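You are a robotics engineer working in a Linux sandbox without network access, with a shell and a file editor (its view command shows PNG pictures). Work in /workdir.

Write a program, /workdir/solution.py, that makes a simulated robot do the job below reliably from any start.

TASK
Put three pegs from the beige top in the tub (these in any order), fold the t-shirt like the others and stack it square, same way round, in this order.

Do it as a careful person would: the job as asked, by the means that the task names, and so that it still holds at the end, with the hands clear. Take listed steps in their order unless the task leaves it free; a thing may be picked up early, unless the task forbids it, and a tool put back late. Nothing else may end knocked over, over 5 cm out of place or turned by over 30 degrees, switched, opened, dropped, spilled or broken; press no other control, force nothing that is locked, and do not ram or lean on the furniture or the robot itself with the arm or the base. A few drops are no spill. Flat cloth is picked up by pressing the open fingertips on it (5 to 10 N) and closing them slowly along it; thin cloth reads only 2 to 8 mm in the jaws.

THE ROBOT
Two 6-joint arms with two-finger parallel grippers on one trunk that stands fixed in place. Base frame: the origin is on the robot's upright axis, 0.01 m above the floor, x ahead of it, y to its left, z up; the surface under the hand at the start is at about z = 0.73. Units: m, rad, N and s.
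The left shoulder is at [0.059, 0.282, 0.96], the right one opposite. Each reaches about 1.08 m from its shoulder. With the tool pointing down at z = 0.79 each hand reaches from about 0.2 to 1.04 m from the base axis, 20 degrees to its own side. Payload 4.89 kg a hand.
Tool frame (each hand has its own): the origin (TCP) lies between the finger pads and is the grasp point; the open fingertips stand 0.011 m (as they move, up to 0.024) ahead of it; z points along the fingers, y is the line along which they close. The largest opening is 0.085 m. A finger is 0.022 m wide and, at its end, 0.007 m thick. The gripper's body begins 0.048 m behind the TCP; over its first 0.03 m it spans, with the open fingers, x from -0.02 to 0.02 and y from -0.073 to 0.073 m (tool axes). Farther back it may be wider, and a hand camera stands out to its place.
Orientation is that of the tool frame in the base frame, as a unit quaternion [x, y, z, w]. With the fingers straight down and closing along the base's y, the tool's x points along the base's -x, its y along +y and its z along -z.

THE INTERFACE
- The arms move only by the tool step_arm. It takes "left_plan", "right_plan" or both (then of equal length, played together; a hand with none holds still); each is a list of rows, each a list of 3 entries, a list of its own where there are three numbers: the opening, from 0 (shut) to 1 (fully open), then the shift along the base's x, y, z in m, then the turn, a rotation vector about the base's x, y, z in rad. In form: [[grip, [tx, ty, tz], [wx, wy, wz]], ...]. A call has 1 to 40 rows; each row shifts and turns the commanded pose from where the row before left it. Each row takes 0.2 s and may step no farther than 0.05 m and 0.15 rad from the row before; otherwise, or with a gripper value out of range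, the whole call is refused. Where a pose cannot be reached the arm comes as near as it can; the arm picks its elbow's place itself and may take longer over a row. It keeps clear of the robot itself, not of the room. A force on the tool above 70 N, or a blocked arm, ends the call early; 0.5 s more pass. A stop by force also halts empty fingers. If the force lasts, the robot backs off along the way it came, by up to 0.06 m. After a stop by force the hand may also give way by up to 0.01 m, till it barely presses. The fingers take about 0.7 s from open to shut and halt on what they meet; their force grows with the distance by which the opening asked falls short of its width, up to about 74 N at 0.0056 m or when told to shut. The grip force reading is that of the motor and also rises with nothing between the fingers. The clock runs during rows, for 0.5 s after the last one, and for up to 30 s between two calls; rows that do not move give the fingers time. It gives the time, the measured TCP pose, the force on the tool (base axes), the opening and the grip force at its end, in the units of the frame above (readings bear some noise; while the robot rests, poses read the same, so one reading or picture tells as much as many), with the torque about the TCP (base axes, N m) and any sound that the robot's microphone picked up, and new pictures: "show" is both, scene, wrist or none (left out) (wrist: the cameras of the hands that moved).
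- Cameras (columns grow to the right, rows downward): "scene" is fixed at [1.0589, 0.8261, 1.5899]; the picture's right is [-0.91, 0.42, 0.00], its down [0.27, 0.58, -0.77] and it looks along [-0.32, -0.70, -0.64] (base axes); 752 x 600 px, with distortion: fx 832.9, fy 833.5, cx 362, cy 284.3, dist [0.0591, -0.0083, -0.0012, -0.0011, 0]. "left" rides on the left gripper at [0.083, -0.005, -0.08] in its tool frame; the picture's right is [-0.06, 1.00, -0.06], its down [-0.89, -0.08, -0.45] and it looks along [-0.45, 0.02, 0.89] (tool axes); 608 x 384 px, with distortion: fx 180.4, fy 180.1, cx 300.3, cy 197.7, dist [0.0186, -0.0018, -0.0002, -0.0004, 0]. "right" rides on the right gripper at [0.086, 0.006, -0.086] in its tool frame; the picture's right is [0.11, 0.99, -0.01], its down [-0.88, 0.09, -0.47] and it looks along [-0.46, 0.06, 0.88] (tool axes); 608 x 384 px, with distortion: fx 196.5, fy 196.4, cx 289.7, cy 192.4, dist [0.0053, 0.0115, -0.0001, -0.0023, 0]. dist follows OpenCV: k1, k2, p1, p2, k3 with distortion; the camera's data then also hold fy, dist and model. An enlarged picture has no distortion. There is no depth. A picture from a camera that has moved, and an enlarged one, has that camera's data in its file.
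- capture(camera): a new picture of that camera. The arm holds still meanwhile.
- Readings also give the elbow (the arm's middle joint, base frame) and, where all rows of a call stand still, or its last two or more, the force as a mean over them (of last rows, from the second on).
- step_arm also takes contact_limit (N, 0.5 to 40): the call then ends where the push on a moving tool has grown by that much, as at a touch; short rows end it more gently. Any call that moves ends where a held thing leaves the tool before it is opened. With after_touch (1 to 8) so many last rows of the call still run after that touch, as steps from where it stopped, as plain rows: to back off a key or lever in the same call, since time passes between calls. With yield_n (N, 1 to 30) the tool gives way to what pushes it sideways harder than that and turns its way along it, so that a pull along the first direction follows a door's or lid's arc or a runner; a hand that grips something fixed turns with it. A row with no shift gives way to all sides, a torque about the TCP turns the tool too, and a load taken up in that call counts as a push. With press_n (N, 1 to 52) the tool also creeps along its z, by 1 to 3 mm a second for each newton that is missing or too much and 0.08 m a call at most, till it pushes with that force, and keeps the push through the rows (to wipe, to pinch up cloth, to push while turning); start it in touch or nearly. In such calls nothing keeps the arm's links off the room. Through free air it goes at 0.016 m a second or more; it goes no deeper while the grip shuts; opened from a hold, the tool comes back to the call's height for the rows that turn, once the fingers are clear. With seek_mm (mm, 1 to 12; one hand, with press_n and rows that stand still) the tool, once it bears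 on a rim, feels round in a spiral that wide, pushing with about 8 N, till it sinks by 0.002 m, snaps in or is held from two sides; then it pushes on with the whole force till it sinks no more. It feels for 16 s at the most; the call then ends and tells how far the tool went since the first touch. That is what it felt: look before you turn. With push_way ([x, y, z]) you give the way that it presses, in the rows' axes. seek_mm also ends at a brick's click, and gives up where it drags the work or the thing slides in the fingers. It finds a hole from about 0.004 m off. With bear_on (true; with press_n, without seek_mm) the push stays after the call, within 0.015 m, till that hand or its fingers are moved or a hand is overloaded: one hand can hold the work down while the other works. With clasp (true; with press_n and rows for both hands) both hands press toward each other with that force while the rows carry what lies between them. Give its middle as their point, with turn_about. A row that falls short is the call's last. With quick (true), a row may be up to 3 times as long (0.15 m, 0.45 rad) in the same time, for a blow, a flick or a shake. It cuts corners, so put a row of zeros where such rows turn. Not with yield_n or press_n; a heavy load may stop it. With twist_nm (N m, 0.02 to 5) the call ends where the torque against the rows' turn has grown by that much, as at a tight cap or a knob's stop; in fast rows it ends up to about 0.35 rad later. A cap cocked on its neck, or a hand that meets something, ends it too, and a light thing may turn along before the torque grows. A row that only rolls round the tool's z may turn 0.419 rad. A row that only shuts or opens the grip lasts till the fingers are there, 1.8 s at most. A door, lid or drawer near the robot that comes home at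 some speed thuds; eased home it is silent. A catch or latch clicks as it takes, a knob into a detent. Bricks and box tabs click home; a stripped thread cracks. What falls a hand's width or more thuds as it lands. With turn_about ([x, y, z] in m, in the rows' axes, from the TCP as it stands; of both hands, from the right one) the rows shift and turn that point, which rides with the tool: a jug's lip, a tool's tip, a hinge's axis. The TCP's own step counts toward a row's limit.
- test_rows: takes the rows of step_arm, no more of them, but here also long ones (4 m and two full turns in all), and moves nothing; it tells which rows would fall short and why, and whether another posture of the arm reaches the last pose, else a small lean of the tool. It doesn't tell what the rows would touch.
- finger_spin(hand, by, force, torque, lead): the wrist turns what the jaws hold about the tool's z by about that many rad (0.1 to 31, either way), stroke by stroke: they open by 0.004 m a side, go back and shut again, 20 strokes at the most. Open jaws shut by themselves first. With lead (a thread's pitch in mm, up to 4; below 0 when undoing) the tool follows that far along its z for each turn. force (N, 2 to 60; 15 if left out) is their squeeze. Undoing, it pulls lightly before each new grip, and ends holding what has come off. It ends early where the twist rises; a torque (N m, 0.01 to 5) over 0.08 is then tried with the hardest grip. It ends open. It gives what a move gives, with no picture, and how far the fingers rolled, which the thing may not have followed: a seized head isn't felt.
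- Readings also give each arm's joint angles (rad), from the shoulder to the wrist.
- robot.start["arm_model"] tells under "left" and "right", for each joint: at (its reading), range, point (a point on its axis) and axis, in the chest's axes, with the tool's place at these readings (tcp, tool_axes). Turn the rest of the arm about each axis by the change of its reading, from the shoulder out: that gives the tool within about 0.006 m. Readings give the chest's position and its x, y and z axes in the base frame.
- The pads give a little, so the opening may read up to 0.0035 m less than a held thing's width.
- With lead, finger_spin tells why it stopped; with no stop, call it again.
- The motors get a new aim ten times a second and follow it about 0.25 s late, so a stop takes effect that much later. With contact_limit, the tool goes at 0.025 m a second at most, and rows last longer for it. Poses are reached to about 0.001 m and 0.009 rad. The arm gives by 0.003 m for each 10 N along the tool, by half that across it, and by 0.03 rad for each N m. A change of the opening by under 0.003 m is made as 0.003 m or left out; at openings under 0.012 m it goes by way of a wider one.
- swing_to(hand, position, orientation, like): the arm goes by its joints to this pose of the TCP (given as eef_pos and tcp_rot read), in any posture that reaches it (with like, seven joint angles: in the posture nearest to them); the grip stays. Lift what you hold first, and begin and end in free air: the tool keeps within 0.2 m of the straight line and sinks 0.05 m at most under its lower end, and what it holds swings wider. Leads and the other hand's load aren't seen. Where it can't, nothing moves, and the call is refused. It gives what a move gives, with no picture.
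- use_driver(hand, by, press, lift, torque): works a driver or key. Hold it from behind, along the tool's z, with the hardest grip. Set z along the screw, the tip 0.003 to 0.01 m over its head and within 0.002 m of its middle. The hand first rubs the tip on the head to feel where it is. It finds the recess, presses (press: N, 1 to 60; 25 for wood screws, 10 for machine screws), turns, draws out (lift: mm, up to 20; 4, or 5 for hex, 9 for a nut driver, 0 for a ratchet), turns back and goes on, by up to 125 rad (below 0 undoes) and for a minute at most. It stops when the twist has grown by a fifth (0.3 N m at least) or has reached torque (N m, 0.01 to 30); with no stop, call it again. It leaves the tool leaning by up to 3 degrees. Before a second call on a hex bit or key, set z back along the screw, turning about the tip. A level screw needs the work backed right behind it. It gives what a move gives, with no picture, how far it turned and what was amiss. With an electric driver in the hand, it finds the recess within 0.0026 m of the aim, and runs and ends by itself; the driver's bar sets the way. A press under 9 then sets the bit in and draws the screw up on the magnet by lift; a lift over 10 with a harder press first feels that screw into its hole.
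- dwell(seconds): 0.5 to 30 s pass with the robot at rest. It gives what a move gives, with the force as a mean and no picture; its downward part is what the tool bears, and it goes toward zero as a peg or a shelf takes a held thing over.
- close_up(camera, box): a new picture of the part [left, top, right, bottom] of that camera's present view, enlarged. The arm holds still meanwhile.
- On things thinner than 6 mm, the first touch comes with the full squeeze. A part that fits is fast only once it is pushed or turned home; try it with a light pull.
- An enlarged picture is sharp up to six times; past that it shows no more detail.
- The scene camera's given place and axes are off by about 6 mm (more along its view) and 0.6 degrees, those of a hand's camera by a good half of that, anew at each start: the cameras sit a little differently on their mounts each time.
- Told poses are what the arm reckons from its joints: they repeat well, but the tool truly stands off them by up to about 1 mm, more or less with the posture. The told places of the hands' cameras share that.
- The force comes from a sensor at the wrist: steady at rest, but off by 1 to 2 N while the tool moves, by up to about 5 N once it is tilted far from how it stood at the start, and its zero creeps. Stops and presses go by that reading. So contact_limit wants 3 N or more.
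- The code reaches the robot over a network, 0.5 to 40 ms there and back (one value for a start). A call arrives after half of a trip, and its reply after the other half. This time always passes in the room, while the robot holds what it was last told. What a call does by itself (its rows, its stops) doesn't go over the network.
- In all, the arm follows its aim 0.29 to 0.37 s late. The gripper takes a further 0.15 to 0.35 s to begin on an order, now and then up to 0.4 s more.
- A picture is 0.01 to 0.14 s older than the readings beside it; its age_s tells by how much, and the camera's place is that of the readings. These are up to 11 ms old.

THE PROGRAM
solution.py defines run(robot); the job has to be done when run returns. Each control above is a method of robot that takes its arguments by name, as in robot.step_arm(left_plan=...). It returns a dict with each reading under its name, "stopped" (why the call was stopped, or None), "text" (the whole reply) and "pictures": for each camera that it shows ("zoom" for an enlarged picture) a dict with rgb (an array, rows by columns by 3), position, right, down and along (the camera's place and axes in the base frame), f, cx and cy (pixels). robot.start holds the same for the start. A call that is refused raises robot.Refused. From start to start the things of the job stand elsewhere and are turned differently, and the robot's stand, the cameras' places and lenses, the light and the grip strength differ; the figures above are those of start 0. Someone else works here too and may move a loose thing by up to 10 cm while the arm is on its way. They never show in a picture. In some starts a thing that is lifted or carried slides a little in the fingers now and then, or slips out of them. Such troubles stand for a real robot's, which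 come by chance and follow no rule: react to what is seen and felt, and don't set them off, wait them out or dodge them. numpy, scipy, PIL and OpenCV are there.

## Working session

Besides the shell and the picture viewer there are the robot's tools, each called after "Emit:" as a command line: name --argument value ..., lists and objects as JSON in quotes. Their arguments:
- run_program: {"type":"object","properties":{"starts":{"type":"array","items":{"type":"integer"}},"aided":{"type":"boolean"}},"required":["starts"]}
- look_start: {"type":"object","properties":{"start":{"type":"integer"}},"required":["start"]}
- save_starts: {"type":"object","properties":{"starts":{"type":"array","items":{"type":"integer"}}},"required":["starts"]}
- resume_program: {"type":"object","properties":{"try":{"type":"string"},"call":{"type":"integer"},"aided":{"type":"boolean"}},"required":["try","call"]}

Start 0 reads:
clock: 0.0
left_eef_pos: [0.608, 0.2801, 1.0602]
left_tcp_rot: [0.0, 1.0, 0.0, 0.0]
left_contact_force: [0.0, 0.0, 0.0]
left_moment: [0.0, 0.0, 0.0]
left_finger_gap: 0.0851
left_grip_force: 0.1
left_joint angles: [0.01, 0.154, 0.0, 1.618, 1.772, 1.571, 0.01]
left_elbow: [0.1251, 0.4121, 1.38]
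right_eef_pos: [0.6707, -0.2471, 1.0362]
right_tcp_rot: [0.0, 1.0, 0.0, 0.001]
right_contact_force: [0.0, 0.0, 0.0]
right_moment: [0.0, 0.0, 0.0]
right_finger_gap: 0.0851
right_grip_force: 0.1
right_joint angles: [0.063, 0.328, 0.0, 1.459, 1.791, 1.571, 0.063]
right_elbow: [0.196, -0.404, 1.362]
chest position: [-0.0002, -0.0001, 0.96]
chest axes: [[1.0, -0.0004, 0.0], [0.0004, 1.0, 0.0], [0.0, 0.0, 1.0]]
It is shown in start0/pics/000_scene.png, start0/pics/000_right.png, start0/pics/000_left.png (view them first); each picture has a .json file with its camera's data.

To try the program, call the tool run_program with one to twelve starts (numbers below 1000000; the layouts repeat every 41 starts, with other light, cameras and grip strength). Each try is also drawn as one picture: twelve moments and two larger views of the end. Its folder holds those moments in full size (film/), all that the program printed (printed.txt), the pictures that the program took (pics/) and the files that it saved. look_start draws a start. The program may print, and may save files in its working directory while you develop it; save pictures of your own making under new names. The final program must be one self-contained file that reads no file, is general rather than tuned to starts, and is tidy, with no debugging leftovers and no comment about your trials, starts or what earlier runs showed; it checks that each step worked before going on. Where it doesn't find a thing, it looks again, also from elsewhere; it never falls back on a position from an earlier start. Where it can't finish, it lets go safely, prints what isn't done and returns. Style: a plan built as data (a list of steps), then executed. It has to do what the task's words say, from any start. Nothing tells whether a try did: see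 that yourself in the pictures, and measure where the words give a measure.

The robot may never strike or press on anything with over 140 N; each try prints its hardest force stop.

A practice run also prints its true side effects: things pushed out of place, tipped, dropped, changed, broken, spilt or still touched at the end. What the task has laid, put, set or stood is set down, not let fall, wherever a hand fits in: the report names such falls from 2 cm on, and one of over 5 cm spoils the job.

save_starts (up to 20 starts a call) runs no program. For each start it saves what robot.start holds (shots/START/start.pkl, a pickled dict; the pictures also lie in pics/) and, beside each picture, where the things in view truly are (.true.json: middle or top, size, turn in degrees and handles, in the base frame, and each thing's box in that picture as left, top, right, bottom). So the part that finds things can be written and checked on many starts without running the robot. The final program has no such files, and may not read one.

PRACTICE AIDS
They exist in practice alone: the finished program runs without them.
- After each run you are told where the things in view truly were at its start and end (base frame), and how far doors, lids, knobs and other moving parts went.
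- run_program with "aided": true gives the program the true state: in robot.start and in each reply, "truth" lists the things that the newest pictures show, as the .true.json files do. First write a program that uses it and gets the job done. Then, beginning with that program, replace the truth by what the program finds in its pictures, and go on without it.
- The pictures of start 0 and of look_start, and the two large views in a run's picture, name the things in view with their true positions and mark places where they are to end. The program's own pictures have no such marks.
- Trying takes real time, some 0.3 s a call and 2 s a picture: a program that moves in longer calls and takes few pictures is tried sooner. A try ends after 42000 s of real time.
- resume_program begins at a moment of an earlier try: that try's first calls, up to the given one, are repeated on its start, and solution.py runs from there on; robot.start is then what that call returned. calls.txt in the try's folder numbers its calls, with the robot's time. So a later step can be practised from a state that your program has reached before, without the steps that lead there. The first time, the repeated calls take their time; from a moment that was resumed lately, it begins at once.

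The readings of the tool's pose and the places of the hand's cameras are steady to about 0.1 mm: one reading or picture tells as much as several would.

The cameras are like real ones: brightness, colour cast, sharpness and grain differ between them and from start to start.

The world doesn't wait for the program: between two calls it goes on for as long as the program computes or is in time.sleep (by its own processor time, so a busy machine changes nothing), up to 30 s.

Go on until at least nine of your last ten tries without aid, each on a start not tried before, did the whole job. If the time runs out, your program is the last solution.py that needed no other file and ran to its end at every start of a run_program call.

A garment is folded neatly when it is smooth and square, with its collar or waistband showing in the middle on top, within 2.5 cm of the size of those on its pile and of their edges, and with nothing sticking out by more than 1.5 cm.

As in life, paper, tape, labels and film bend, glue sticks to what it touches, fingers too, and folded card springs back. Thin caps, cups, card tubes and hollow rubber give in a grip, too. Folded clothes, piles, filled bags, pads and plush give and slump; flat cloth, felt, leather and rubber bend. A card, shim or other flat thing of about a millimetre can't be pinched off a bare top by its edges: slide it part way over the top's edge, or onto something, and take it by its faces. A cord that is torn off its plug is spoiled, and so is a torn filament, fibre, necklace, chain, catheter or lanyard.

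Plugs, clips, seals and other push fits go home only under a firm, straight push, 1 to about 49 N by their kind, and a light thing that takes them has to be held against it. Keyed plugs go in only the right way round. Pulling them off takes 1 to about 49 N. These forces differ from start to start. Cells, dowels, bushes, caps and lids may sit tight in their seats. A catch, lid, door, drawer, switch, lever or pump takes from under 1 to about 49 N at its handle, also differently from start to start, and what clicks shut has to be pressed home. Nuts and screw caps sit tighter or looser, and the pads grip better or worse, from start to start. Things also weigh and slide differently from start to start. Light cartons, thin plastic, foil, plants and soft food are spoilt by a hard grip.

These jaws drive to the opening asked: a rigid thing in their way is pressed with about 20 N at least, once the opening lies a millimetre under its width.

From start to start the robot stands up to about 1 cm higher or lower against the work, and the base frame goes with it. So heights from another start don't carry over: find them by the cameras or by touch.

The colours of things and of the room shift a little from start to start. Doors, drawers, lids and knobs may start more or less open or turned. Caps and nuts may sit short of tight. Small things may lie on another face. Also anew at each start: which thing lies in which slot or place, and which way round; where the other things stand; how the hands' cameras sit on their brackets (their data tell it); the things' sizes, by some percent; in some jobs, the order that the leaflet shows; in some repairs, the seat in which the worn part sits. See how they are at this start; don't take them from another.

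```bash
cd /workdir; ls -laR . | head -50; cat start0/pics/*.json; nproc; free -g; python3 -c "import cv2, numpy, scipy; print(cv2.__version__, numpy.__version__, scipy.__version__)"
```

```text
.:
total 16
drwxr-xr-x  4 agent agent 4096 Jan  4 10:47 .
drwxr-xr-x 22 root  root  4096 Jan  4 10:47 ..
drwxr-xr-x  2 agent agent 4096 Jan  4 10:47 pics
drwxr-xr-x  3 agent agent 4096 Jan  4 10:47 start0

./pics:
total 8
drwxr-xr-x 2 agent agent 4096 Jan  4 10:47 .
drwxr-xr-x 4 agent agent 4096 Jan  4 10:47 ..

./start0:
total 12
drwxr-xr-x 3 agent agent 4096 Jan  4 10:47 .
drwxr-xr-x 4 agent agent 4096 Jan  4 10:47 ..
drwxr-xr-x 2 agent agent 4096 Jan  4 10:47 pics

./start0/pics:
total 1280
drwxr-xr-x 2 agent agent   4096 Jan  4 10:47 .
drwxr-xr-x 3 agent agent   4096 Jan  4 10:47 ..
-rw-r--r-- 1 agent agent    275 Jan  1  1970 000_left.json
-rw-r--r-- 1 agent agent 360742 Jan  1  1970 000_left.png
-rw-r--r-- 1 agent agent    278 Jan  1  1970 000_right.json
-rw-r--r-- 1 agent agent 301237 Jan  1  1970 000_right.png
-rw-r--r-- 1 agent agent    278 Jan  1  1970 000_scene.json
-rw-r--r-- 1 agent agent 619046 Jan  1  1970 000_scene.png
{"position": [0.5253, 0.2742, 1.1386], "right": [0.0622, 0.9966, 0.0544], "down": [0.8909, -0.0801, 0.4473], "along": [0.45, 0.0207, -0.8928], "f": 180.4, "cx": 300.3, "cy": 197.7, "fy": 180.1, "dist": [0.0186, -0.0018, -0.0002, -0.0004, 0], "model": "radial", "age_s": 0.03}{"position": [0.5846, -0.2417, 1.1217], "right": [-0.1137, 0.9934, 0.0115], "down": [0.8781, 0.0951, 0.4689], "along": [0.4647, 0.0635, -0.8832], "f": 196.5, "cx": 289.7, "cy": 192.4, "fy": 196.4, "dist": [0.0053, 0.0115, -0.0001, -0.0023, 0], "model": "radial", "age_s": 0.043}{"position": [1.0589, 0.8261, 1.5899], "right": [-0.9062, 0.4228, 0.0], "down": [0.2712, 0.5813, -0.7672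], "along": [-0.3243, -0.6952, -0.6415], "f": 832.9, "cx": 362.0, "cy": 284.3, "fy": 833.5, "dist": [0.0591, -0.0083, -0.0012, -0.0011, 0], "model": "radial", "age_s": 0.112}2
               total        used        free      shared  buff/cache   available
Mem:               3           0           3           0           0           3
Swap:              0           0           0
4.12.0 2.3.5 1.16.1
```

View /workdir/start0/pics/000_scene.png

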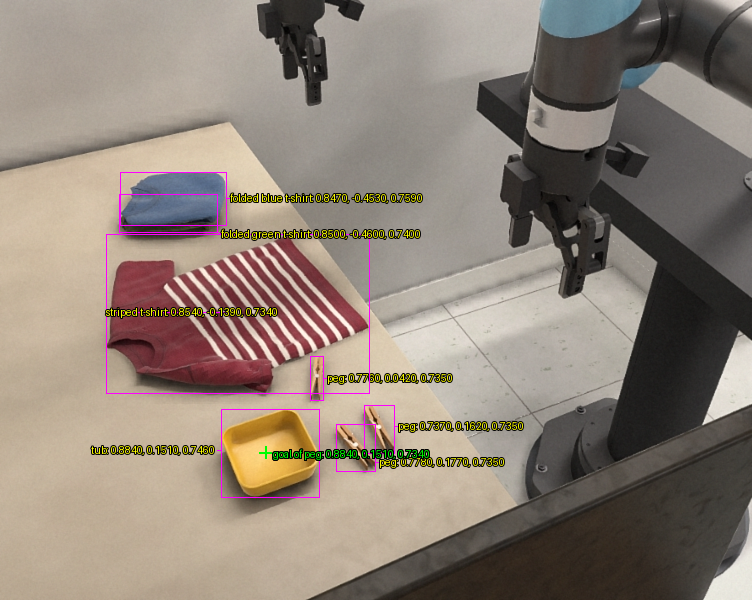

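View /workdir/start0/pics/000_right.png

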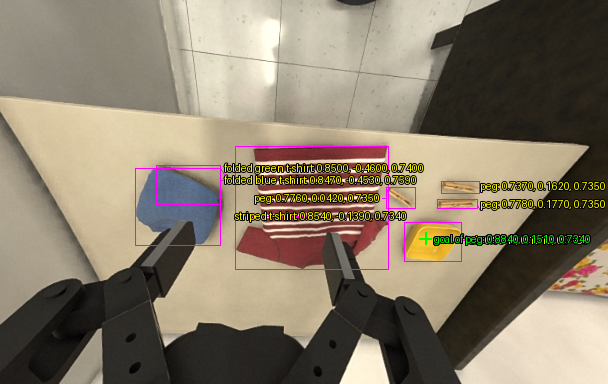

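View /workdir/start0/pics/000_left.png

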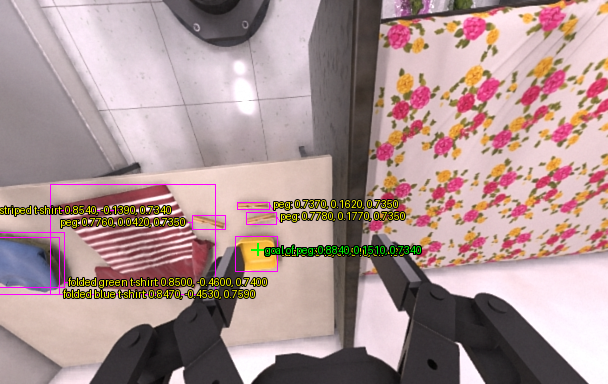

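Emit:
save_starts --starts '[0,1,2,3,4,5,6,7,8,9,10,11,12,13,14,15,16,17,18,19]'

```text
shots/0: start.pkl, pics/000_scene.true.json, pics/000_right.true.json, pics/000_left.true.json
shots/1: start.pkl, pics/000_scene.true.json, pics/000_right.true.json, pics/000_left.true.json
shots/2: start.pkl, pics/000_scene.true.json, pics/000_right.true.json, pics/000_left.true.json
shots/3: start.pkl, pics/000_scene.true.json, pics/000_right.true.json, pics/000_left.true.json
shots/4: start.pkl, pics/000_scene.true.json, pics/000_right.true.json, pics/000_left.true.json
shots/5: start.pkl, pics/000_scene.true.json, pics/000_right.true.json, pics/000_left.true.json
shots/6: start.pkl, pics/000_scene.true.json, pics/000_right.true.json, pics/000_left.true.json
shots/7: start.pkl, pics/000_scene.true.json, pics/000_right.true.json, pics/000_left.true.json
shots/8: start.pkl, pics/000_scene.true.json, pics/000_right.true.json, pics/000_left.true.json
shots/9: start.pkl, pics/000_scene.true.json, pics/000_right.true.json, pics/000_left.true.json
shots/10: start.pkl, pics/000_scene.true.json, pics/000_right.true.json, pics/000_left.true.json
shots/11: start.pkl, pics/000_scene.true.json, pics/000_right.true.json, pics/000_left.true.json
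shots/12: start.pkl, pics/000_scene.true.json, pics/000_right.true.json, pics/000_left.true.json
shots/13: start.pkl, pics/000_scene.true.json, pics/000_right.true.json, pics/000_left.true.json
shots/14: start.pkl, pics/000_scene.true.json, pics/000_right.true.json, pics/000_left.true.json
shots/15: start.pkl, pics/000_scene.true.json, pics/000_right.true.json, pics/000_left.true.json
shots/16: start.pkl, pics/000_scene.true.json, pics/000_right.true.json, pics/000_left.true.json
shots/17: start.pkl, pics/000_scene.true.json, pics/000_right.true.json, pics/000_left.true.json
shots/18: start.pkl, pics/000_scene.true.json, pics/000_right.true.json, pics/000_left.true.json
shots/19: start.pkl, pics/000_scene.true.json, pics/000_right.true.json, pics/000_left.true.json
```

```bash
cd /workdir; ls shots/0 shots/0/pics; cat shots/0/pics/000_scene.true.json; python3 -c "
import pickle
s=pickle.load(open('shots/0/start.pkl','rb'))
for k,v in s.items():
    if k=='pictures':
        for c,p in v.items(): print(c,{a:(b if a!='rgb' else b.shape) for a,b in p.items()})
    else: print(k,v)
"
python3 -c "
import pickle,numpy as np,cv2
for g in range(2):
    ims=[]
    for i in range(g*10,g*10+9):
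        s=pickle.load(open(f'shots/{i}/start.pkl','rb'))
        im=s['pictures']['scene']['rgb'][:,:,::-1].copy()
        cv2.putText(im,str(i),(10,40),0,1.2,(0,0,255),2)
        ims.append(cv2.resize(im,None,fx=.8,fy=.8,interpolation=cv2.INTER_AREA))
    cv2.imwrite(f'pics/m{g}.png',np.vstack([np.hstack(ims[j*3:j*3+3]) for j in range(3)]))
"
```

```text
shots/0:
pics
start.pkl

shots/0/pics:
000_left.json
000_left.png
000_left.true.json
000_right.json
000_right.png
000_right.true.json
000_scene.json
000_scene.png
000_scene.true.json
{"time_s": 0.0, "things": [{"name": "peg", "centre": [0.776, 0.042, 0.735], "size": [0.076, 0.013, 0.01], "yaw": -116.0, "tilt": 0, "foot_top_z": [0.73, 0.74], "box": [310, 356, 323, 400]}, {"name": "shirt tub", "top": [0.884, 0.151, 0.734], "size": [0.087, 0.087], "yaw": -90.0}, {"name": "peg", "centre": [0.737, 0.162, 0.735], "size": [0.076, 0.013, 0.01], "yaw": -94.0, "tilt": 0, "foot_top_z": [0.73, 0.74], "box": [364, 405, 394, 453]}, {"name": "peg", "centre": [0.778, 0.177, 0.735], "size": [0.076, 0.013, 0.01], "yaw": -81.0, "tilt": 0, "foot_top_z": [0.73, 0.74], "box": [336, 424, 375, 471]}, {"name": "striped t-shirt", "centre": [0.854, -0.139, 0.734], "corners": [[0.663, -0.027, 0.732], [0.698, -0.294, 0.734], [0.971, -0.336, 0.733], [1.006, -0.062, 0.749]], "top_z": 0.76, "own_corners": [[0.663, -0.027, 0.732], [0.698, -0.294, 0.734], [0.979, -0.327, 0.733], [0.835, -0.015, 0.744]], "lies_open": 0.96, "neck": [1.008, -0.107, 0.732], "box": [106, 234, 369, 393]}, {"name": "folded blue t-shirt", "centre": [0.847, -0.453, 0.759], "corners": [[0.789, -0.365, 0.761], [0.744, -0.465, 0.763], [0.873, -0.551, 0.769], [0.952, -0.435, 0.766]], "top_z": 0.769, "box": [120, 172, 226, 225]}, {"name": "folded green t-shirt", "centre": [0.85, -0.46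, 0.74], "corners": [[0.796, -0.37, 0.744], [0.747, -0.468, 0.743], [0.906, -0.548, 0.745], [0.956, -0.447, 0.746]], "top_z": 0.75, "box": [119, 194, 217, 232]}, {"name": "tub", "centre": [0.884, 0.151, 0.746], "size": [0.105, 0.105, 0.031], "yaw": -90.0, "tilt": 0, "foot_top_z": [0.73, 0.761], "box": [221, 409, 319, 497]}]}stopped None
text clock: 0.0
left_eef_pos: [0.608, 0.2801, 1.0602]
left_tcp_rot: [0.0, 1.0, 0.0, 0.0]
left_contact_force: [0.0, 0.0, 0.0]
left_moment: [0.0, 0.0, 0.0]
left_finger_gap: 0.0851
left_grip_force: 0.1
left_joint angles: [0.01, 0.154, 0.0, 1.618, 1.772, 1.571, 0.01]
left_elbow: [0.1251, 0.4121, 1.38]
right_eef_pos: [0.6707, -0.2471, 1.0362]
right_tcp_rot: [0.0, 1.0, 0.0, 0.001]
right_contact_force: [0.0, 0.0, 0.0]
right_moment: [0.0, 0.0, 0.0]
right_finger_gap: 0.0851
right_grip_force: 0.1
right_joint angles: [0.063, 0.328, 0.0, 1.459, 1.791, 1.571, 0.063]
right_elbow: [0.196, -0.404, 1.362]
chest position: [-0.0002, -0.0001, 0.96]
chest axes: [[1.0, -0.0004, 0.0], [0.0004, 1.0, 0.0], [0.0, 0.0, 1.0]]
clock 0.0
left_eef_pos [0.608, 0.2801, 1.0602]
left_tcp_rot [0.0, 1.0, 0.0, 0.0]
left_contact_force [0.0, 0.0, 0.0]
left_moment [0.0, 0.0, 0.0]
left_finger_gap 0.0851
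left_grip_force 0.1
left_joint angles [0.01, 0.154, 0.0, 1.618, 1.772, 1.571, 0.01]
left_elbow [0.1251, 0.4121, 1.38]
right_eef_pos [0.6707, -0.2471, 1.0362]
right_tcp_rot [0.0, 1.0, 0.0, 0.001]
right_contact_force [0.0, 0.0, 0.0]
right_moment [0.0, 0.0, 0.0]
right_finger_gap 0.0851
right_grip_force 0.1
right_joint angles [0.063, 0.328, 0.0, 1.459, 1.791, 1.571, 0.063]
right_elbow [0.196, -0.404, 1.362]
chest position [-0.0002, -0.0001, 0.96]
chest axes [[1.0, -0.0004, 0.0], [0.0004, 1.0, 0.0], [0.0, 0.0, 1.0]]
scene {'position': array([1.0589, 0.8261, 1.5899]), 'right': array([-0.9062,  0.4228,  0.    ]), 'down': array([ 0.2712,  0.5813, -0.7672]), 'along': array([-0.3243, -0.6952, -0.6415]), 'f': 832.9, 'cx': 362.0, 'cy': 284.3, 'fy': 833.5, 'dist': array([ 0.0591, -0.0083, -0.0012, -0.0011,  0.    ]), 'model': 'radial', 'age_s': 0.112, 'rgb': (600, 752, 3)}
right {'position': array([ 0.5846, -0.2417,  1.1217]), 'right': array([-0.1137,  0.9934,  0.0115]), 'down': array([0.8781, 0.0951, 0.4689]), 'along': array([ 0.4647,  0.0635, -0.8832]), 'f': 196.5, 'cx': 289.7, 'cy': 192.4, 'fy': 196.4, 'dist': array([ 0.0053,  0.0115, -0.0001, -0.0023,  0.    ]), 'model': 'radial', 'age_s': 0.043, 'rgb': (384, 608, 3)}
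left {'position': array([0.5253, 0.2742, 1.1386]), 'right': array([0.0622, 0.9966, 0.0544]), 'down': array([ 0.8909, -0.0801,  0.4473]), 'along': array([ 0.45  ,  0.0207, -0.8928]), 'f': 180.4, 'cx': 300.3, 'cy': 197.7, 'fy': 180.1, 'dist': array([ 0.0186, -0.0018, -0.0002, -0.0004,  0.    ]), 'model': 'radial', 'age_s': 0.03, 'rgb': (384, 608, 3)}
arm_model {'left': {'at': [0.00995, 0.15307, 0.0, 1.61757, 1.77081, 1.5701, 0.01065], 'range': [[-2.96706, 2.96706], [-1.65806, 1.95477], [0.0, 0.0], [0.03491, 2.86234], [-1.15192, 4.76475], [-2.96706, 2.96706], [-3.05433, 3.05433]], 'point': [[0.06, 0.42, 0.0], [0.0586, 0.282, 0.0], [0.0586, 0.282, 0.0], [0.1247, 0.4124, 0.42], [0.5089, 0.4086, 0.3422], [0.5077, 0.2816, 0.3422], [0.6077, 0.2805, 0.2422]], 'axis': [[0.0, 0.0, -1.0], [0.0099, 1.0, 0.0], [0.0, 0.0, 0.0], [0.0099, 1.0, 0.0], [-0.0099, -1.0, 0.0], [1.0, -0.0099, 0.0001], [-0.0001, 0.0007, 1.0]], 'slides': [False, False, False, False, False, False, False], 'tcp': [0.6077, 0.2804, 0.1002], 'tool_axes': [[-1.0, -0.0008, -0.0001], [-0.0008, 1.0, -0.0007], [0.0001, -0.0007, -1.0]]}, 'right': {'at': [0.0637, 0.32847, 0.0, 1.45875, 1.78984, 1.5701, 0.06318], 'range': [[-2.96706, 2.96706], [-1.65806, 1.95477], [0.0, 0.0], [0.03491, 2.86234], [-1.15192, 4.76475], [-2.96706, 2.96706], [-3.05433, 3.05433]], 'point': [[0.06, -0.42, 0.0], [0.0512, -0.2823, 0.0], [0.0512, -0.2823, 0.0], [0.1964, -0.4043, 0.4023], [0.5785, -0.38, 0.3181], [0.5704, -0.2532, 0.3181], [0.6705, -0.2468, 0.2183]], 'axis': [[0.0, 0.0, 1.0], [-0.0636, 0.998, 0.0], [0.0, 0.0, 0.0], [-0.0636, 0.998, 0.0], [0.0636, -0.998, 0.0], [-0.998, -0.0636, -0.0026], [0.0025, 0.0008, -1.0]], 'slides': [False, False, False, False, False, False, False], 'tcp': [0.6708, -0.2467, 0.0763], 'tool_axes': [[-1.0, -0.0005, -0.0025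], [-0.0005, 1.0, 0.0008], [0.0025, 0.0008, -1.0]]}}
```

View /workdir/pics/m0.png

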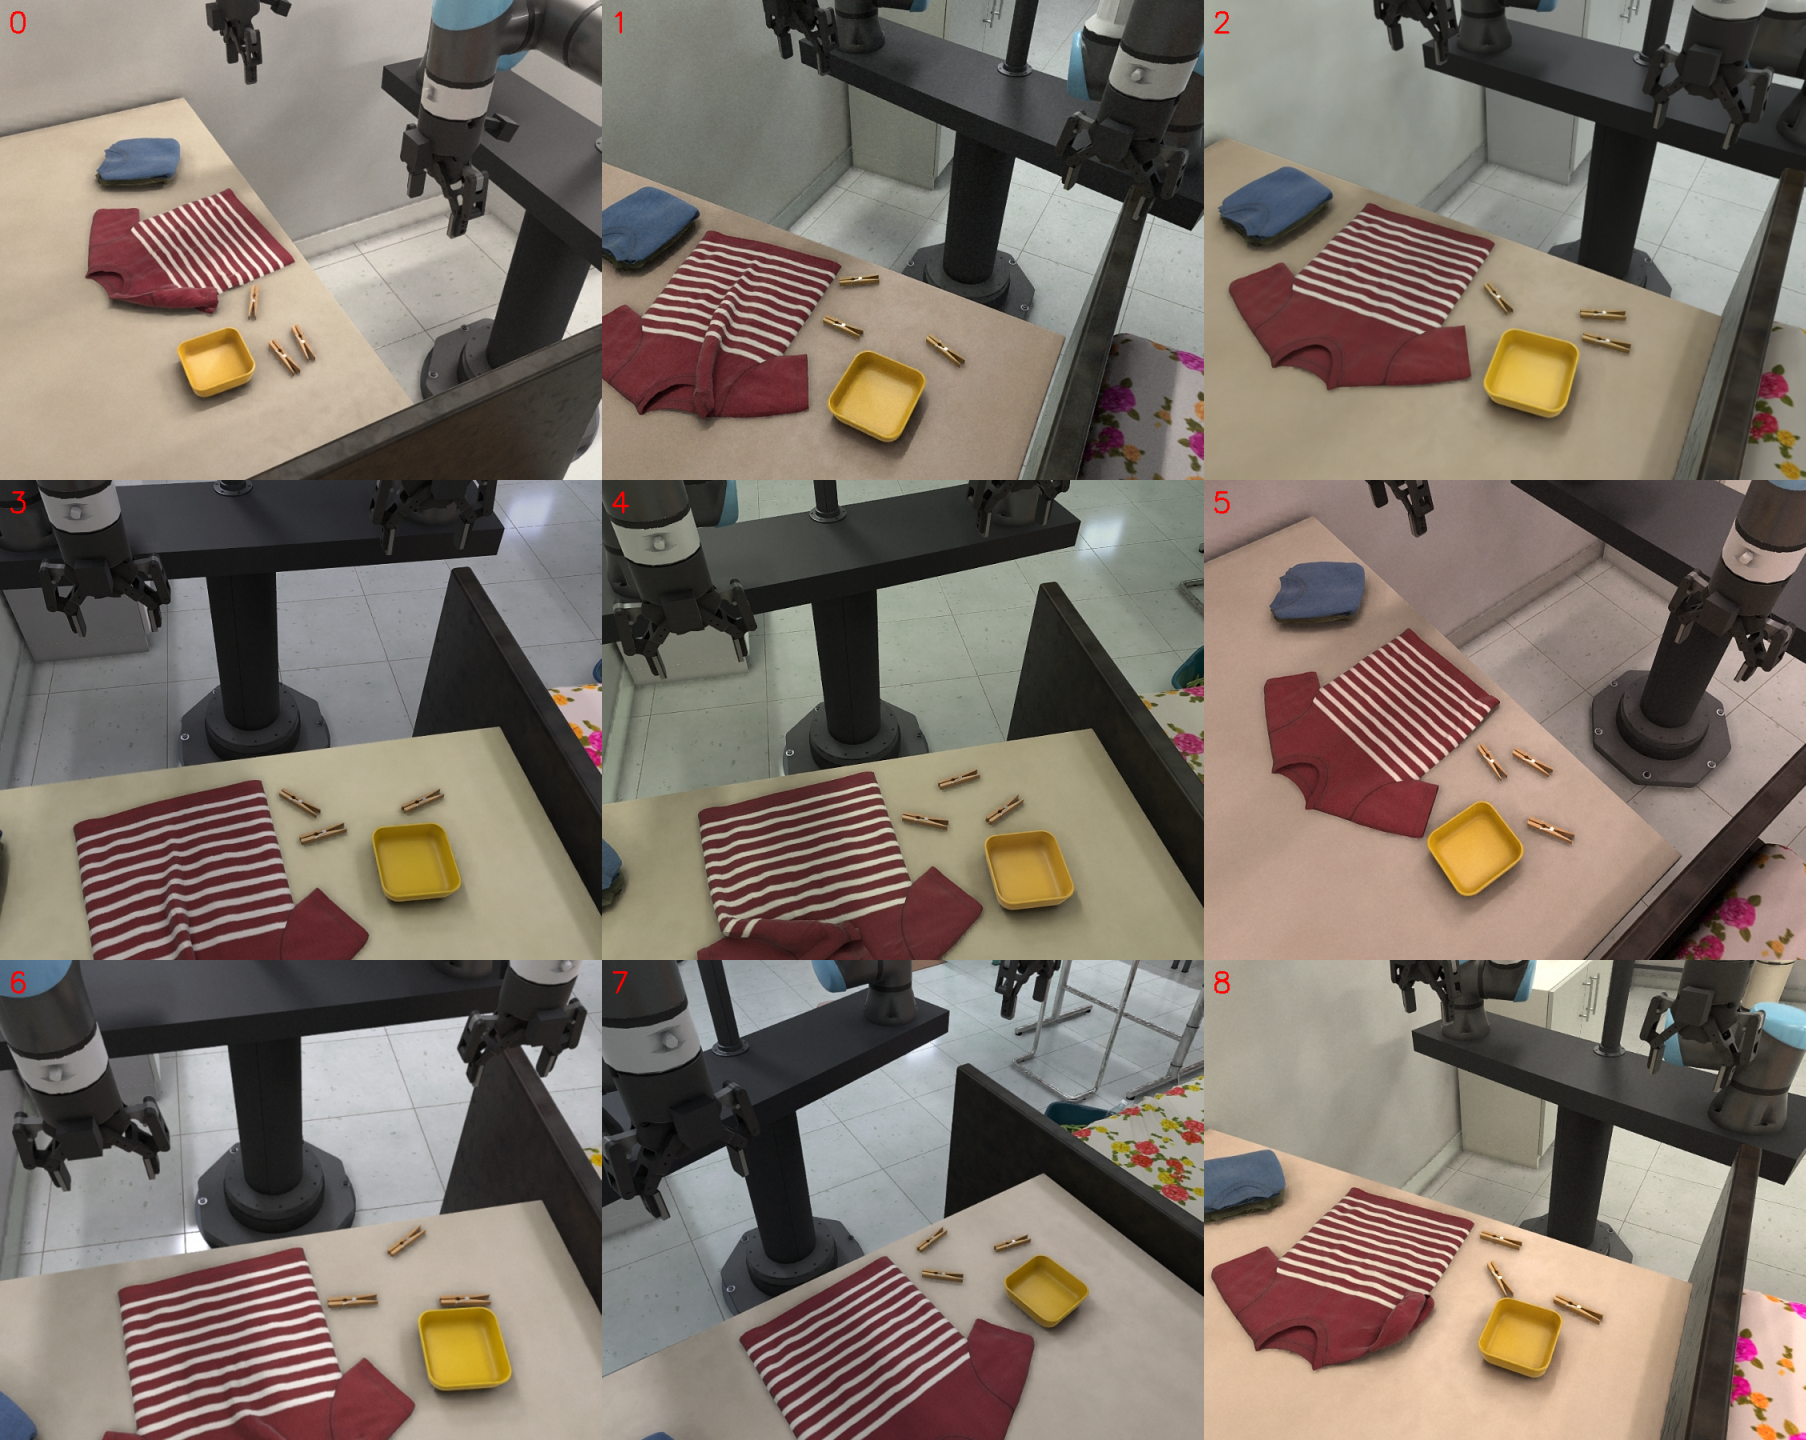

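View /workdir/pics/m1.png

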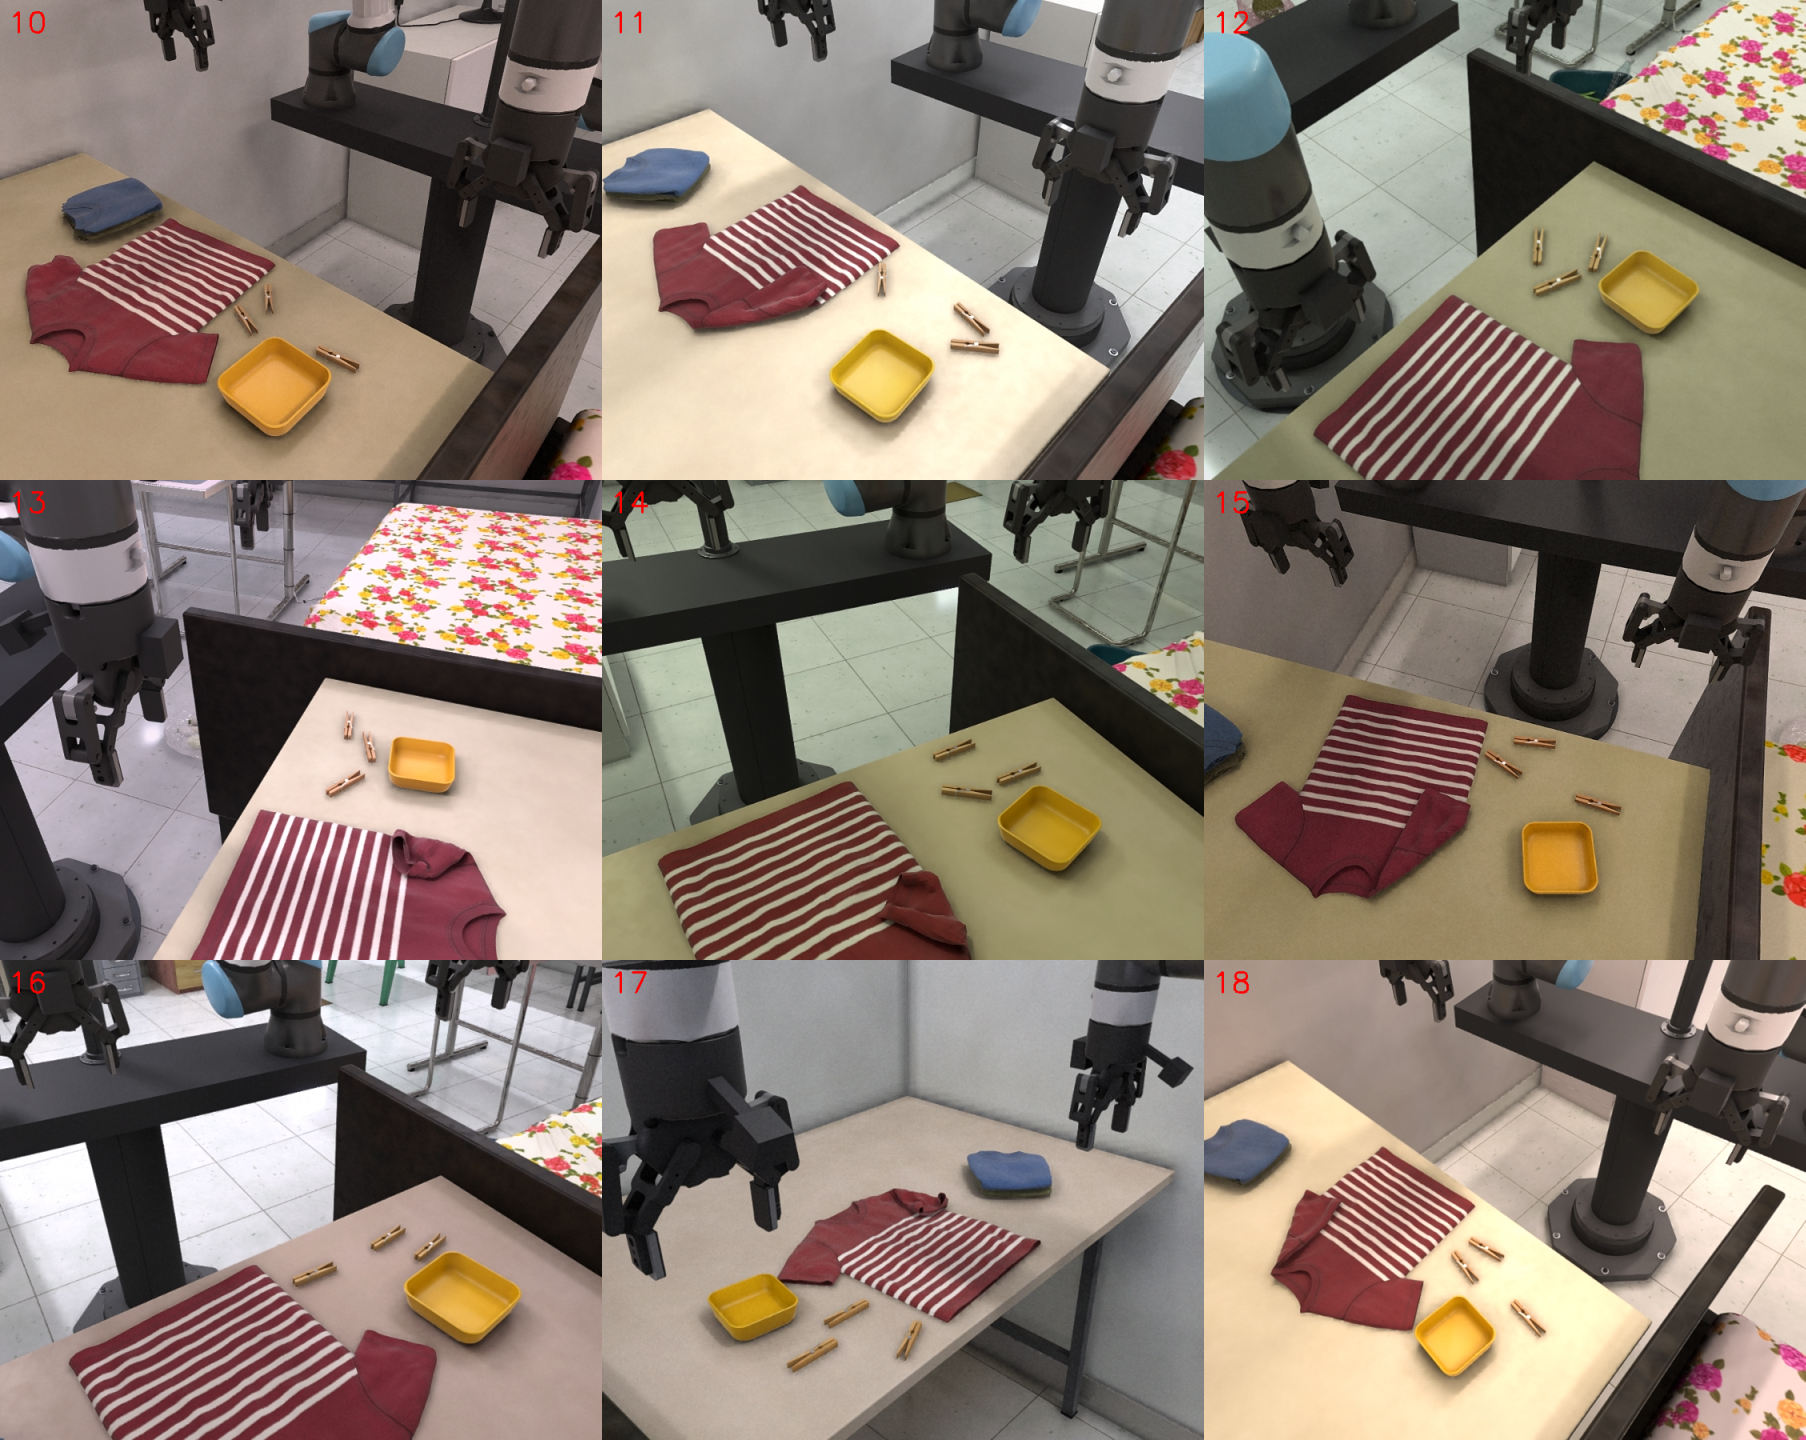

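```bash
cd /workdir; cat > tr.py <<'E'
import json,numpy as np,pickle
for i in range(20):
    T={}
    pegs=[]
    for c in ['scene','left','right']:
        for t in json.load(open(f'shots/{i}/pics/000_{c}.true.json'))['things']:
            if t['name']=='peg':
                if not any(p['centre']==t['centre'] for p in pegs): pegs.append(t)
            else: T[t['name']]=t
    s=pickle.load(open(f'shots/{i}/start.pkl','rb'))
    print('==',i,[k for k in T if k not in('tub','shirt tub','striped t-shirt','folded blue t-shirt','folded green t-shirt')], s['left_eef_pos'],s['right_eef_pos'])
    print(' pegs',[(p['centre'][:2],p['yaw'],p['tilt']) for p in pegs],pegs[0]['size'],pegs[0]['foot_top_z'])
    t=T['tub'];print(' tub',t['centre'],t['size'],t['yaw'])
    t=T['striped t-shirt'];c=np.array(t['own_corners']);n=np.array(t['neck']);m=(c[0]+c[1])/2
    print(' shirt',t['own_corners'],t['neck'],t['lies_open'],t['top_z'])
    for k in ['folded blue t-shirt','folded green t-shirt']:
        if k in T:
            t=T[k];c=np.array(t['corners']);print('  ',k[7:11],t['centre'],np.round([np.linalg.norm(c[j]-c[(j+1)%4]) for j in range(4)],3),round(np.degrees(np.arctan2(*(c[2]+c[3]-c[0]-c[1])[[1,0]]))),t['top_z'])
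E
python3 tr.py
```

```text
== 0 [] [0.608, 0.2801, 1.0602] [0.6707, -0.2471, 1.0362]
 pegs [([0.776, 0.042], -116.0, 0), ([0.737, 0.162], -94.0, 0), ([0.778, 0.177], -81.0, 0)] [0.076, 0.013, 0.01] [0.73, 0.74]
 tub [0.884, 0.151, 0.746] [0.105, 0.105, 0.031] -90.0
 shirt [[0.663, -0.027, 0.732], [0.698, -0.294, 0.734], [0.979, -0.327, 0.733], [0.835, -0.015, 0.744]] [1.008, -0.107, 0.732] 0.96 0.76
   blue [0.847, -0.453, 0.759] [0.11  0.155 0.14  0.177] -28 0.769
   gree [0.85, -0.46, 0.74] [0.11  0.178 0.113 0.178] -26 0.75
== 1 [] [0.5141, 0.4749, 0.9878] [0.5583, -0.0464, 1.0279]
 pegs [([0.682, 0.183], -42.0, 0), ([0.771, 0.233], -76.0, 0), ([0.699, 0.381], -93.0, 0)] [0.068, 0.012, 0.01] [0.743, 0.753]
 tub [0.828, 0.361, 0.758] [0.11, 0.11, 0.029] -75.0
 shirt [[0.677, 0.133, 0.745], [0.783, -0.115, 0.747], [1.058, -0.053, 0.745], [0.909, 0.291, 0.745]] [1.016, 0.164, 0.745] 0.97 0.774
   blue [0.857, -0.198, 0.772] [0.112 0.156 0.142 0.18 ] 5 0.782
   gree [0.864, -0.202, 0.753] [0.107 0.15  0.137 0.173] 3 0.763
== 2 [] [0.5587, 0.2956, 1.0137] [0.6033, -0.1417, 1.0341]
 pegs [([0.736, 0.295], -74.0, 0), ([0.755, 0.113], -112.0, 0), ([0.692, 0.267], -59.0, 0)] [0.07, 0.012, 0.009] [0.74, 0.749]
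 tub [0.849, 0.237, 0.756] [0.113, 0.113, 0.032] -73.0
 shirt [[0.652, 0.033, 0.742], [0.703, -0.231, 0.745], [0.982, -0.253, 0.743], [0.902, 0.157, 0.743]] [1.014, -0.034, 0.742] 1.0 0.748
   blue [0.807, -0.353, 0.769] [0.111 0.155 0.142 0.18 ] -8 0.779
   gree [0.813, -0.359, 0.75] [0.107 0.172 0.11  0.173] -6 0.759
== 3 [] [0.5817, 0.2238, 1.0497] [0.5983, -0.176, 0.9693]
 pegs [([0.805, 0.069], -79.0, 0), ([0.769, 0.222], -72.0, 0), ([0.749, 0.043], -133.0, 0)] [0.067, 0.012, 0.01] [0.734, 0.743]
 tub [0.87, 0.18, 0.748] [0.102, 0.102, 0.029] -91.0
 shirt [[0.702, -0.01, 0.736], [0.749, -0.275, 0.737], [1.031, -0.28, 0.735], [0.961, 0.096, 0.736]] [1.056, -0.104, 0.735] 0.99 0.756
   blue [0.827, -0.432, 0.763] [0.109 0.177 0.112 0.178] -4 0.773
   gree [0.833, -0.438, 0.743] [0.11  0.154 0.14  0.178] -11 0.753
== 4 [] [0.5488, 0.1152, 1.0665] [0.6186, -0.3497, 1.0028]
 pegs [([0.778, -0.106], -124.0, 0), ([0.726, -0.025], -90.0, 0), ([0.803, 0.015], -74.0, 0)] [0.069, 0.012, 0.01] [0.736, 0.746]Traceback (most recent call last):
  File "/workdir/tr.py", line 13, in <module>
    t=T['tub'];print(' tub',t['centre'],t['size'],t['yaw'])
      ~^^^^^^^
KeyError: 'tub'
```

```bash
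cd /workdir; sed -i "s/t=T\['tub'\];print(' tub',t\['centre'\],t\['size'\],t\['yaw'\])/t=T.get('tub') or T['shirt tub'];print(' tub',t.get('centre',t.get('top')),t['size'],t['yaw'])/" tr.py; python3 tr.py | tail -n +25; cat shots/4/pics/000_scene.true.json
```

```text
== 4 [] [0.5488, 0.1152, 1.0665] [0.6186, -0.3497, 1.0028]
 pegs [([0.778, -0.106], -124.0, 0), ([0.726, -0.025], -90.0, 0), ([0.803, 0.015], -74.0, 0)] [0.069, 0.012, 0.01] [0.736, 0.746]
 tub [0.91, -0.012, 0.74] [0.086, 0.086] -104.0
 shirt [[0.661, -0.148, 0.738], [0.645, -0.417, 0.741], [0.941, -0.431, 0.737], [0.937, -0.096, 0.739]] [0.927, -0.251, 0.747] 0.9 0.771
   blue [0.683, -0.616, 0.765] [0.178 0.11  0.154 0.14 ] -68 0.775
   gree [0.691, -0.618, 0.745] [0.178 0.11  0.154 0.14 ] -71 0.755
== 5 [] [0.5183, 0.2134, 1.0014] [0.6732, -0.2442, 1.0528]
 pegs [([0.754, 0.026], -99.0, 0), ([0.705, 0.074], -79.0, 0), ([0.769, 0.179], -67.0, 0)] [0.075, 0.013, 0.011] [0.75, 0.76]
 tub [0.874, 0.124, 0.766] [0.113, 0.113, 0.032] -97.0
 shirt [[0.663, -0.054, 0.762], [0.672, -0.313, 0.755], [0.945, -0.377, 0.753], [0.926, 0.041, 0.752]] [1.008, -0.164, 0.752] 1.0 0.766
   blue [0.746, -0.5, 0.779] [0.11  0.178 0.112 0.178] -42 0.789
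   gree [0.747, -0.508, 0.759] [0.11  0.178 0.112 0.178] -45 0.769
== 6 [] [0.5984, 0.2557, 0.9853] [0.6887, -0.2505, 0.9985]
 pegs [([0.786, 0.18], -99.0, 0), ([0.758, 0.024], -95.0, 0), ([0.674, 0.127], -61.0, 0)] [0.07, 0.012, 0.009] [0.735, 0.745]
 tub [0.86, 0.147, 0.751] [0.106, 0.106, 0.031] -97.0
 shirt [[0.657, -0.03, 0.737], [0.682, -0.298, 0.739], [0.962, -0.338, 0.738], [0.923, 0.061, 0.737]] [1.0, -0.123, 0.737] 1.0 0.759
   blue [0.88, -0.487, 0.764] [0.11  0.155 0.141 0.178] -48 0.774
   gree [0.88, -0.495, 0.745] [0.11  0.154 0.141 0.178] -51 0.755
== 7 [] [0.6143, 0.1731, 1.0691] [0.6231, -0.4382, 1.0645]
 pegs [([0.665, -0.095], -92.0, 0), ([0.731, -0.144], -146.0, 0), ([0.774, -0.004], -115.0, 0)] [0.069, 0.012, 0.009] [0.734, 0.743]
 tub [0.874, -0.064, 0.738] [0.086, 0.086] -97.0
 shirt [[0.632, -0.178, 0.736], [0.588, -0.444, 0.738], [0.842, -0.562, 0.737], [0.911, -0.149, 0.737]] [0.949, -0.368, 0.735] 1.0 0.742
   blue [0.71, -0.661, 0.763] [0.178 0.11  0.154 0.142] -106 0.773
   gree [0.715, -0.668, 0.743] [0.177 0.11  0.154 0.14 ] -109 0.753
== 8 [] [0.4869, 0.4063, 1.0574] [0.5594, -0.034, 1.0699]
 pegs [([0.672, 0.221], -74.0, 0), ([0.714, 0.409], -82.0, 0), ([0.744, 0.278], -116.0, 0)] [0.077, 0.013, 0.011] [0.75, 0.76]
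 tub [0.817, 0.378, 0.766] [0.102, 0.102, 0.033] -71.0
 shirt [[0.667, 0.154, 0.751], [0.749, -0.103, 0.754], [1.03, -0.089, 0.752], [0.866, 0.228, 0.779]] [1.031, 0.133, 0.751] 1.0 0.783
== 9 [] [0.6776, 0.3676, 1.0359] [0.5345, -0.1687, 1.0815]
 pegs [([0.735, 0.289], -66.0, 0), ([0.773, 0.134], -79.0, 0), ([0.698, 0.13], -56.0, 0)] [0.071, 0.012, 0.01] [0.75, 0.76]
 tub [0.86, 0.262, 0.765] [0.103, 0.103, 0.03] -94.0
 shirt [[0.662, 0.054, 0.752], [0.84, -0.087, 0.769], [1.0, -0.218, 0.751], [0.908, 0.189, 0.753]] [1.025, 0.0, 0.751] 0.97 0.77
== 10 [] [0.6653, 0.3502, 0.9892] [0.6194, -0.2879, 1.0506]
 pegs [([0.801, 0.039], -108.0, 0), ([0.767, 0.197], -81.0, 0), ([0.742, 0.03], -131.0, 0)] [0.067, 0.012, 0.01] [0.745, 0.755]
 tub [0.868, 0.174, 0.762] [0.118, 0.118, 0.033] -89.0
 shirt [[0.668, -0.029, 0.748], [0.709, -0.295, 0.748], [0.966, -0.33, 0.752], [0.927, 0.082, 0.748]] [1.022, -0.118, 0.747] 1.0 0.765
   blue [0.769, -0.393, 0.775] [0.111 0.155 0.142 0.18 ] -14 0.785
   gree [0.774, -0.4, 0.755] [0.107 0.15  0.137 0.173] -17 0.765
== 11 [] [0.6842, 0.2212, 0.9777] [0.6713, -0.2885, 1.0425]
 pegs [([0.734, 0.114], -103.0, 0), ([0.759, -0.045], -139.0, 0), ([0.773, 0.147], -57.0, 0)] [0.068, 0.012, 0.01] [0.743, 0.753]
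 tub [0.901, 0.085, 0.758] [0.111, 0.111, 0.029] -87.0
 shirt [[0.674, -0.08, 0.745], [0.672, -0.349, 0.746], [0.942, -0.424, 0.746], [0.833, -0.16, 0.76]] [1.013, -0.215, 0.745] 0.93 0.768
   blue [0.84, -0.575, 0.772] [0.11  0.154 0.14  0.178] -62 0.782
   gree [0.838, -0.583, 0.753] [0.111 0.154 0.141 0.177] -65 0.763
== 12 [] [0.5981, 0.2328, 0.9744] [0.7146, -0.3173, 0.9748]
 pegs [([0.766, 0.044], -117.0, 0), ([0.7, 0.09], -59.0, 0), ([0.784, 0.133], -73.0, 0)] [0.078, 0.013, 0.01] [0.738, 0.748]
 tub [0.885, 0.097, 0.753] [0.113, 0.113, 0.03] -99.0
 shirt [[0.653, -0.065, 0.74], [0.654, -0.335, 0.743], [0.924, -0.409, 0.741], [0.923, 0.009, 0.741]] [0.997, -0.2, 0.74] 1.0 0.746
   blue [0.813, -0.547, 0.767] [0.178 0.11  0.154 0.141] -88 0.777
   gree [0.819, -0.552, 0.747] [0.178 0.11  0.154 0.141] -91 0.757
== 13 [] [0.5509, 0.2405, 1.0422] [0.6002, -0.3215, 1.046]
 pegs [([0.743, 0.136], -85.0, 0), ([0.761, -0.017], -129.0, 0), ([0.786, 0.084], -75.0, 0)] [0.073, 0.013, 0.01] [0.737, 0.747]
 tub [0.875, 0.042, 0.741] [0.086, 0.086] -90.0
 shirt [[0.645, -0.099, 0.739], [0.632, -0.368, 0.741], [0.899, -0.454, 0.74], [0.893, -0.163, 0.758]] [0.978, -0.248, 0.739] 0.98 0.776
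   blue [0.707, -0.494, 0.767] [0.111 0.155 0.141 0.179] -13 0.777
== 14 [] [0.6019, 0.3734, 1.0082] [0.5496, -0.1102, 1.0711]
 pegs [([0.746, 0.271], -87.0, 0), ([0.664, 0.209], -84.0, 0), ([0.75, 0.185], -122.0, 0)] [0.07, 0.012, 0.01] [0.739, 0.748]
 tub [0.857, 0.244, 0.754] [0.103, 0.103, 0.03] -67.0
 shirt [[0.666, 0.045, 0.741], [0.709, -0.221, 0.742], [0.99, -0.247, 0.741], [0.891, 0.014, 0.763]] [1.022, -0.029, 0.74] 0.97 0.765
== 15 [] [0.682, 0.2442, 1.0135] [0.6432, -0.296, 0.9981]
 pegs [([0.676, 0.074], -80.0, 0), ([0.761, 0.203], -92.0, 0), ([0.735, 0.033], -111.0, 0)] [0.074, 0.013, 0.009] [0.736, 0.745]
 tub [0.874, 0.161, 0.75] [0.108, 0.108, 0.03] -72.0
 shirt [[0.659, -0.019, 0.737], [0.682, -0.287, 0.74], [0.959, -0.336, 0.738], [0.83, -0.074, 0.749]] [1.009, -0.121, 0.737] 0.95 0.759
   blue [0.867, -0.493, 0.765] [0.177 0.11  0.154 0.14 ] -29 0.775
   gree [0.874, -0.489, 0.745] [0.178 0.11  0.178 0.113] -26 0.755
== 16 [] [0.6735, 0.3641, 1.0746] [0.5443, -0.1315, 1.0376]
 pegs [([0.752, 0.281], -72.0, 0), ([0.721, 0.102], -88.0, 0), ([0.705, 0.239], -77.0, 0)] [0.067, 0.011, 0.01] [0.747, 0.758]
 tub [0.862, 0.243, 0.763] [0.118, 0.118, 0.032] -76.0
 shirt [[0.664, 0.039, 0.749], [0.712, -0.226, 0.751], [0.937, -0.198, 0.781], [0.917, 0.16, 0.75]] [1.025, -0.034, 0.749] 1.0 0.784
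== 17 [] [0.5991, 0.3487, 1.076] [0.6062, -0.2425, 0.9865]
 pegs [([0.692, 0.046], -64.0, 0), ([0.762, 0.155], -92.0, 0), ([0.796, 0.067], -92.0, 0)] [0.073, 0.013, 0.009] [0.744, 0.753]
 tub [0.888, 0.16, 0.748] [0.085, 0.085] -97.0
 shirt [[0.682, -0.02, 0.746], [0.71, -0.287, 0.748], [0.926, -0.225, 0.769], [0.944, 0.081, 0.747]] [1.035, -0.121, 0.745] 1.0 0.777
   blue [0.899, -0.452, 0.773] [0.11  0.154 0.14  0.178] -48 0.783
   gree [0.9, -0.46, 0.753] [0.11  0.155 0.14  0.177] -51 0.763
== 18 [] [0.5958, 0.2386, 1.0749] [0.5374, -0.292, 1.0523]
 pegs [([0.774, -0.02], -108.0, 0), ([0.786, 0.127], -103.0, 0), ([0.72, -0.012], -88.0, 0)] [0.075, 0.013, 0.01] [0.74, 0.75]
 tub [0.886, 0.055, 0.745] [0.086, 0.086] -101.0
 shirt [[0.651, -0.094, 0.742], [0.646, -0.362, 0.743], [0.818, -0.316, 0.759], [0.923, -0.025, 0.743]] [0.988, -0.237, 0.743] 0.95 0.766
== 19 [] [0.6594, 0.2638, 1.0723] [0.5244, -0.1961, 1.0747]
 pegs [([0.704, 0.102], -94.0, 0), ([0.755, 0.018], -101.0, 0), ([0.783, 0.165], -97.0, 0)] [0.067, 0.012, 0.009] [0.734, 0.743]
 tub [0.892, 0.085, 0.748] [0.115, 0.115, 0.029] -111.0
 shirt [[0.658, -0.079, 0.736], [0.653, -0.348, 0.738], [0.922, -0.427, 0.737], [0.929, -0.009, 0.737]] [0.998, -0.219, 0.735] 1.0 0.742
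{"time_s": 0.0, "things": [{"name": "peg", "centre": [0.778, -0.106, 0.741], "size": [0.069, 0.012, 0.01], "yaw": -124.0, "tilt": 0, "foot_top_z": [0.736, 0.746], "box": [375, 415, 433, 437]}, {"name": "shirt tub", "top": [0.91, -0.012, 0.74], "size": [0.086, 0.086], "yaw": -104.0}, {"name": "peg", "centre": [0.726, -0.025, 0.741], "size": [0.069, 0.012, 0.01], "yaw": -90.0, "tilt": 0, "foot_top_z": [0.736, 0.746], "box": [420, 361, 473, 388]}, {"name": "peg", "centre": [0.803, 0.015, 0.741], "size": [0.069, 0.012, 0.01], "yaw": -74.0, "tilt": 0, "foot_top_z": [0.736, 0.746], "box": [479, 393, 528, 431]}, {"name": "striped t-shirt", "centre": [0.829, -0.284, 0.741], "corners": [[0.937, -0.096, 0.739], [0.661, -0.148, 0.738], [0.645, -0.417, 0.741], [0.937, -0.442, 0.738]], "top_z": 0.771, "own_corners": [[0.661, -0.148, 0.738], [0.645, -0.417, 0.741], [0.941, -0.431, 0.737], [0.937, -0.096, 0.739]], "lies_open": 0.9, "neck": [0.927, -0.251, 0.747], "box": [117, 365, 477, 604]}, {"name": "folded blue t-shirt", "centre": [0.683, -0.616, 0.765], "corners": [[0.735, -0.522, 0.771], [0.579, -0.607, 0.767], [0.63, -0.705, 0.768], [0.776, -0.656, 0.775]], "top_z": 0.775, "box": [-16, 435, 26, 526]}, {"name": "folded green t-shirt", "centre": [0.691, -0.618, 0.745], "corners": [[0.747, -0.526, 0.752], [0.587, -0.604, 0.749], [0.634, -0.704, 0.749], [0.782, -0.662, 0.755]], "top_z": 0.755, "box": [-17, 484, 29, 547]}]}
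```

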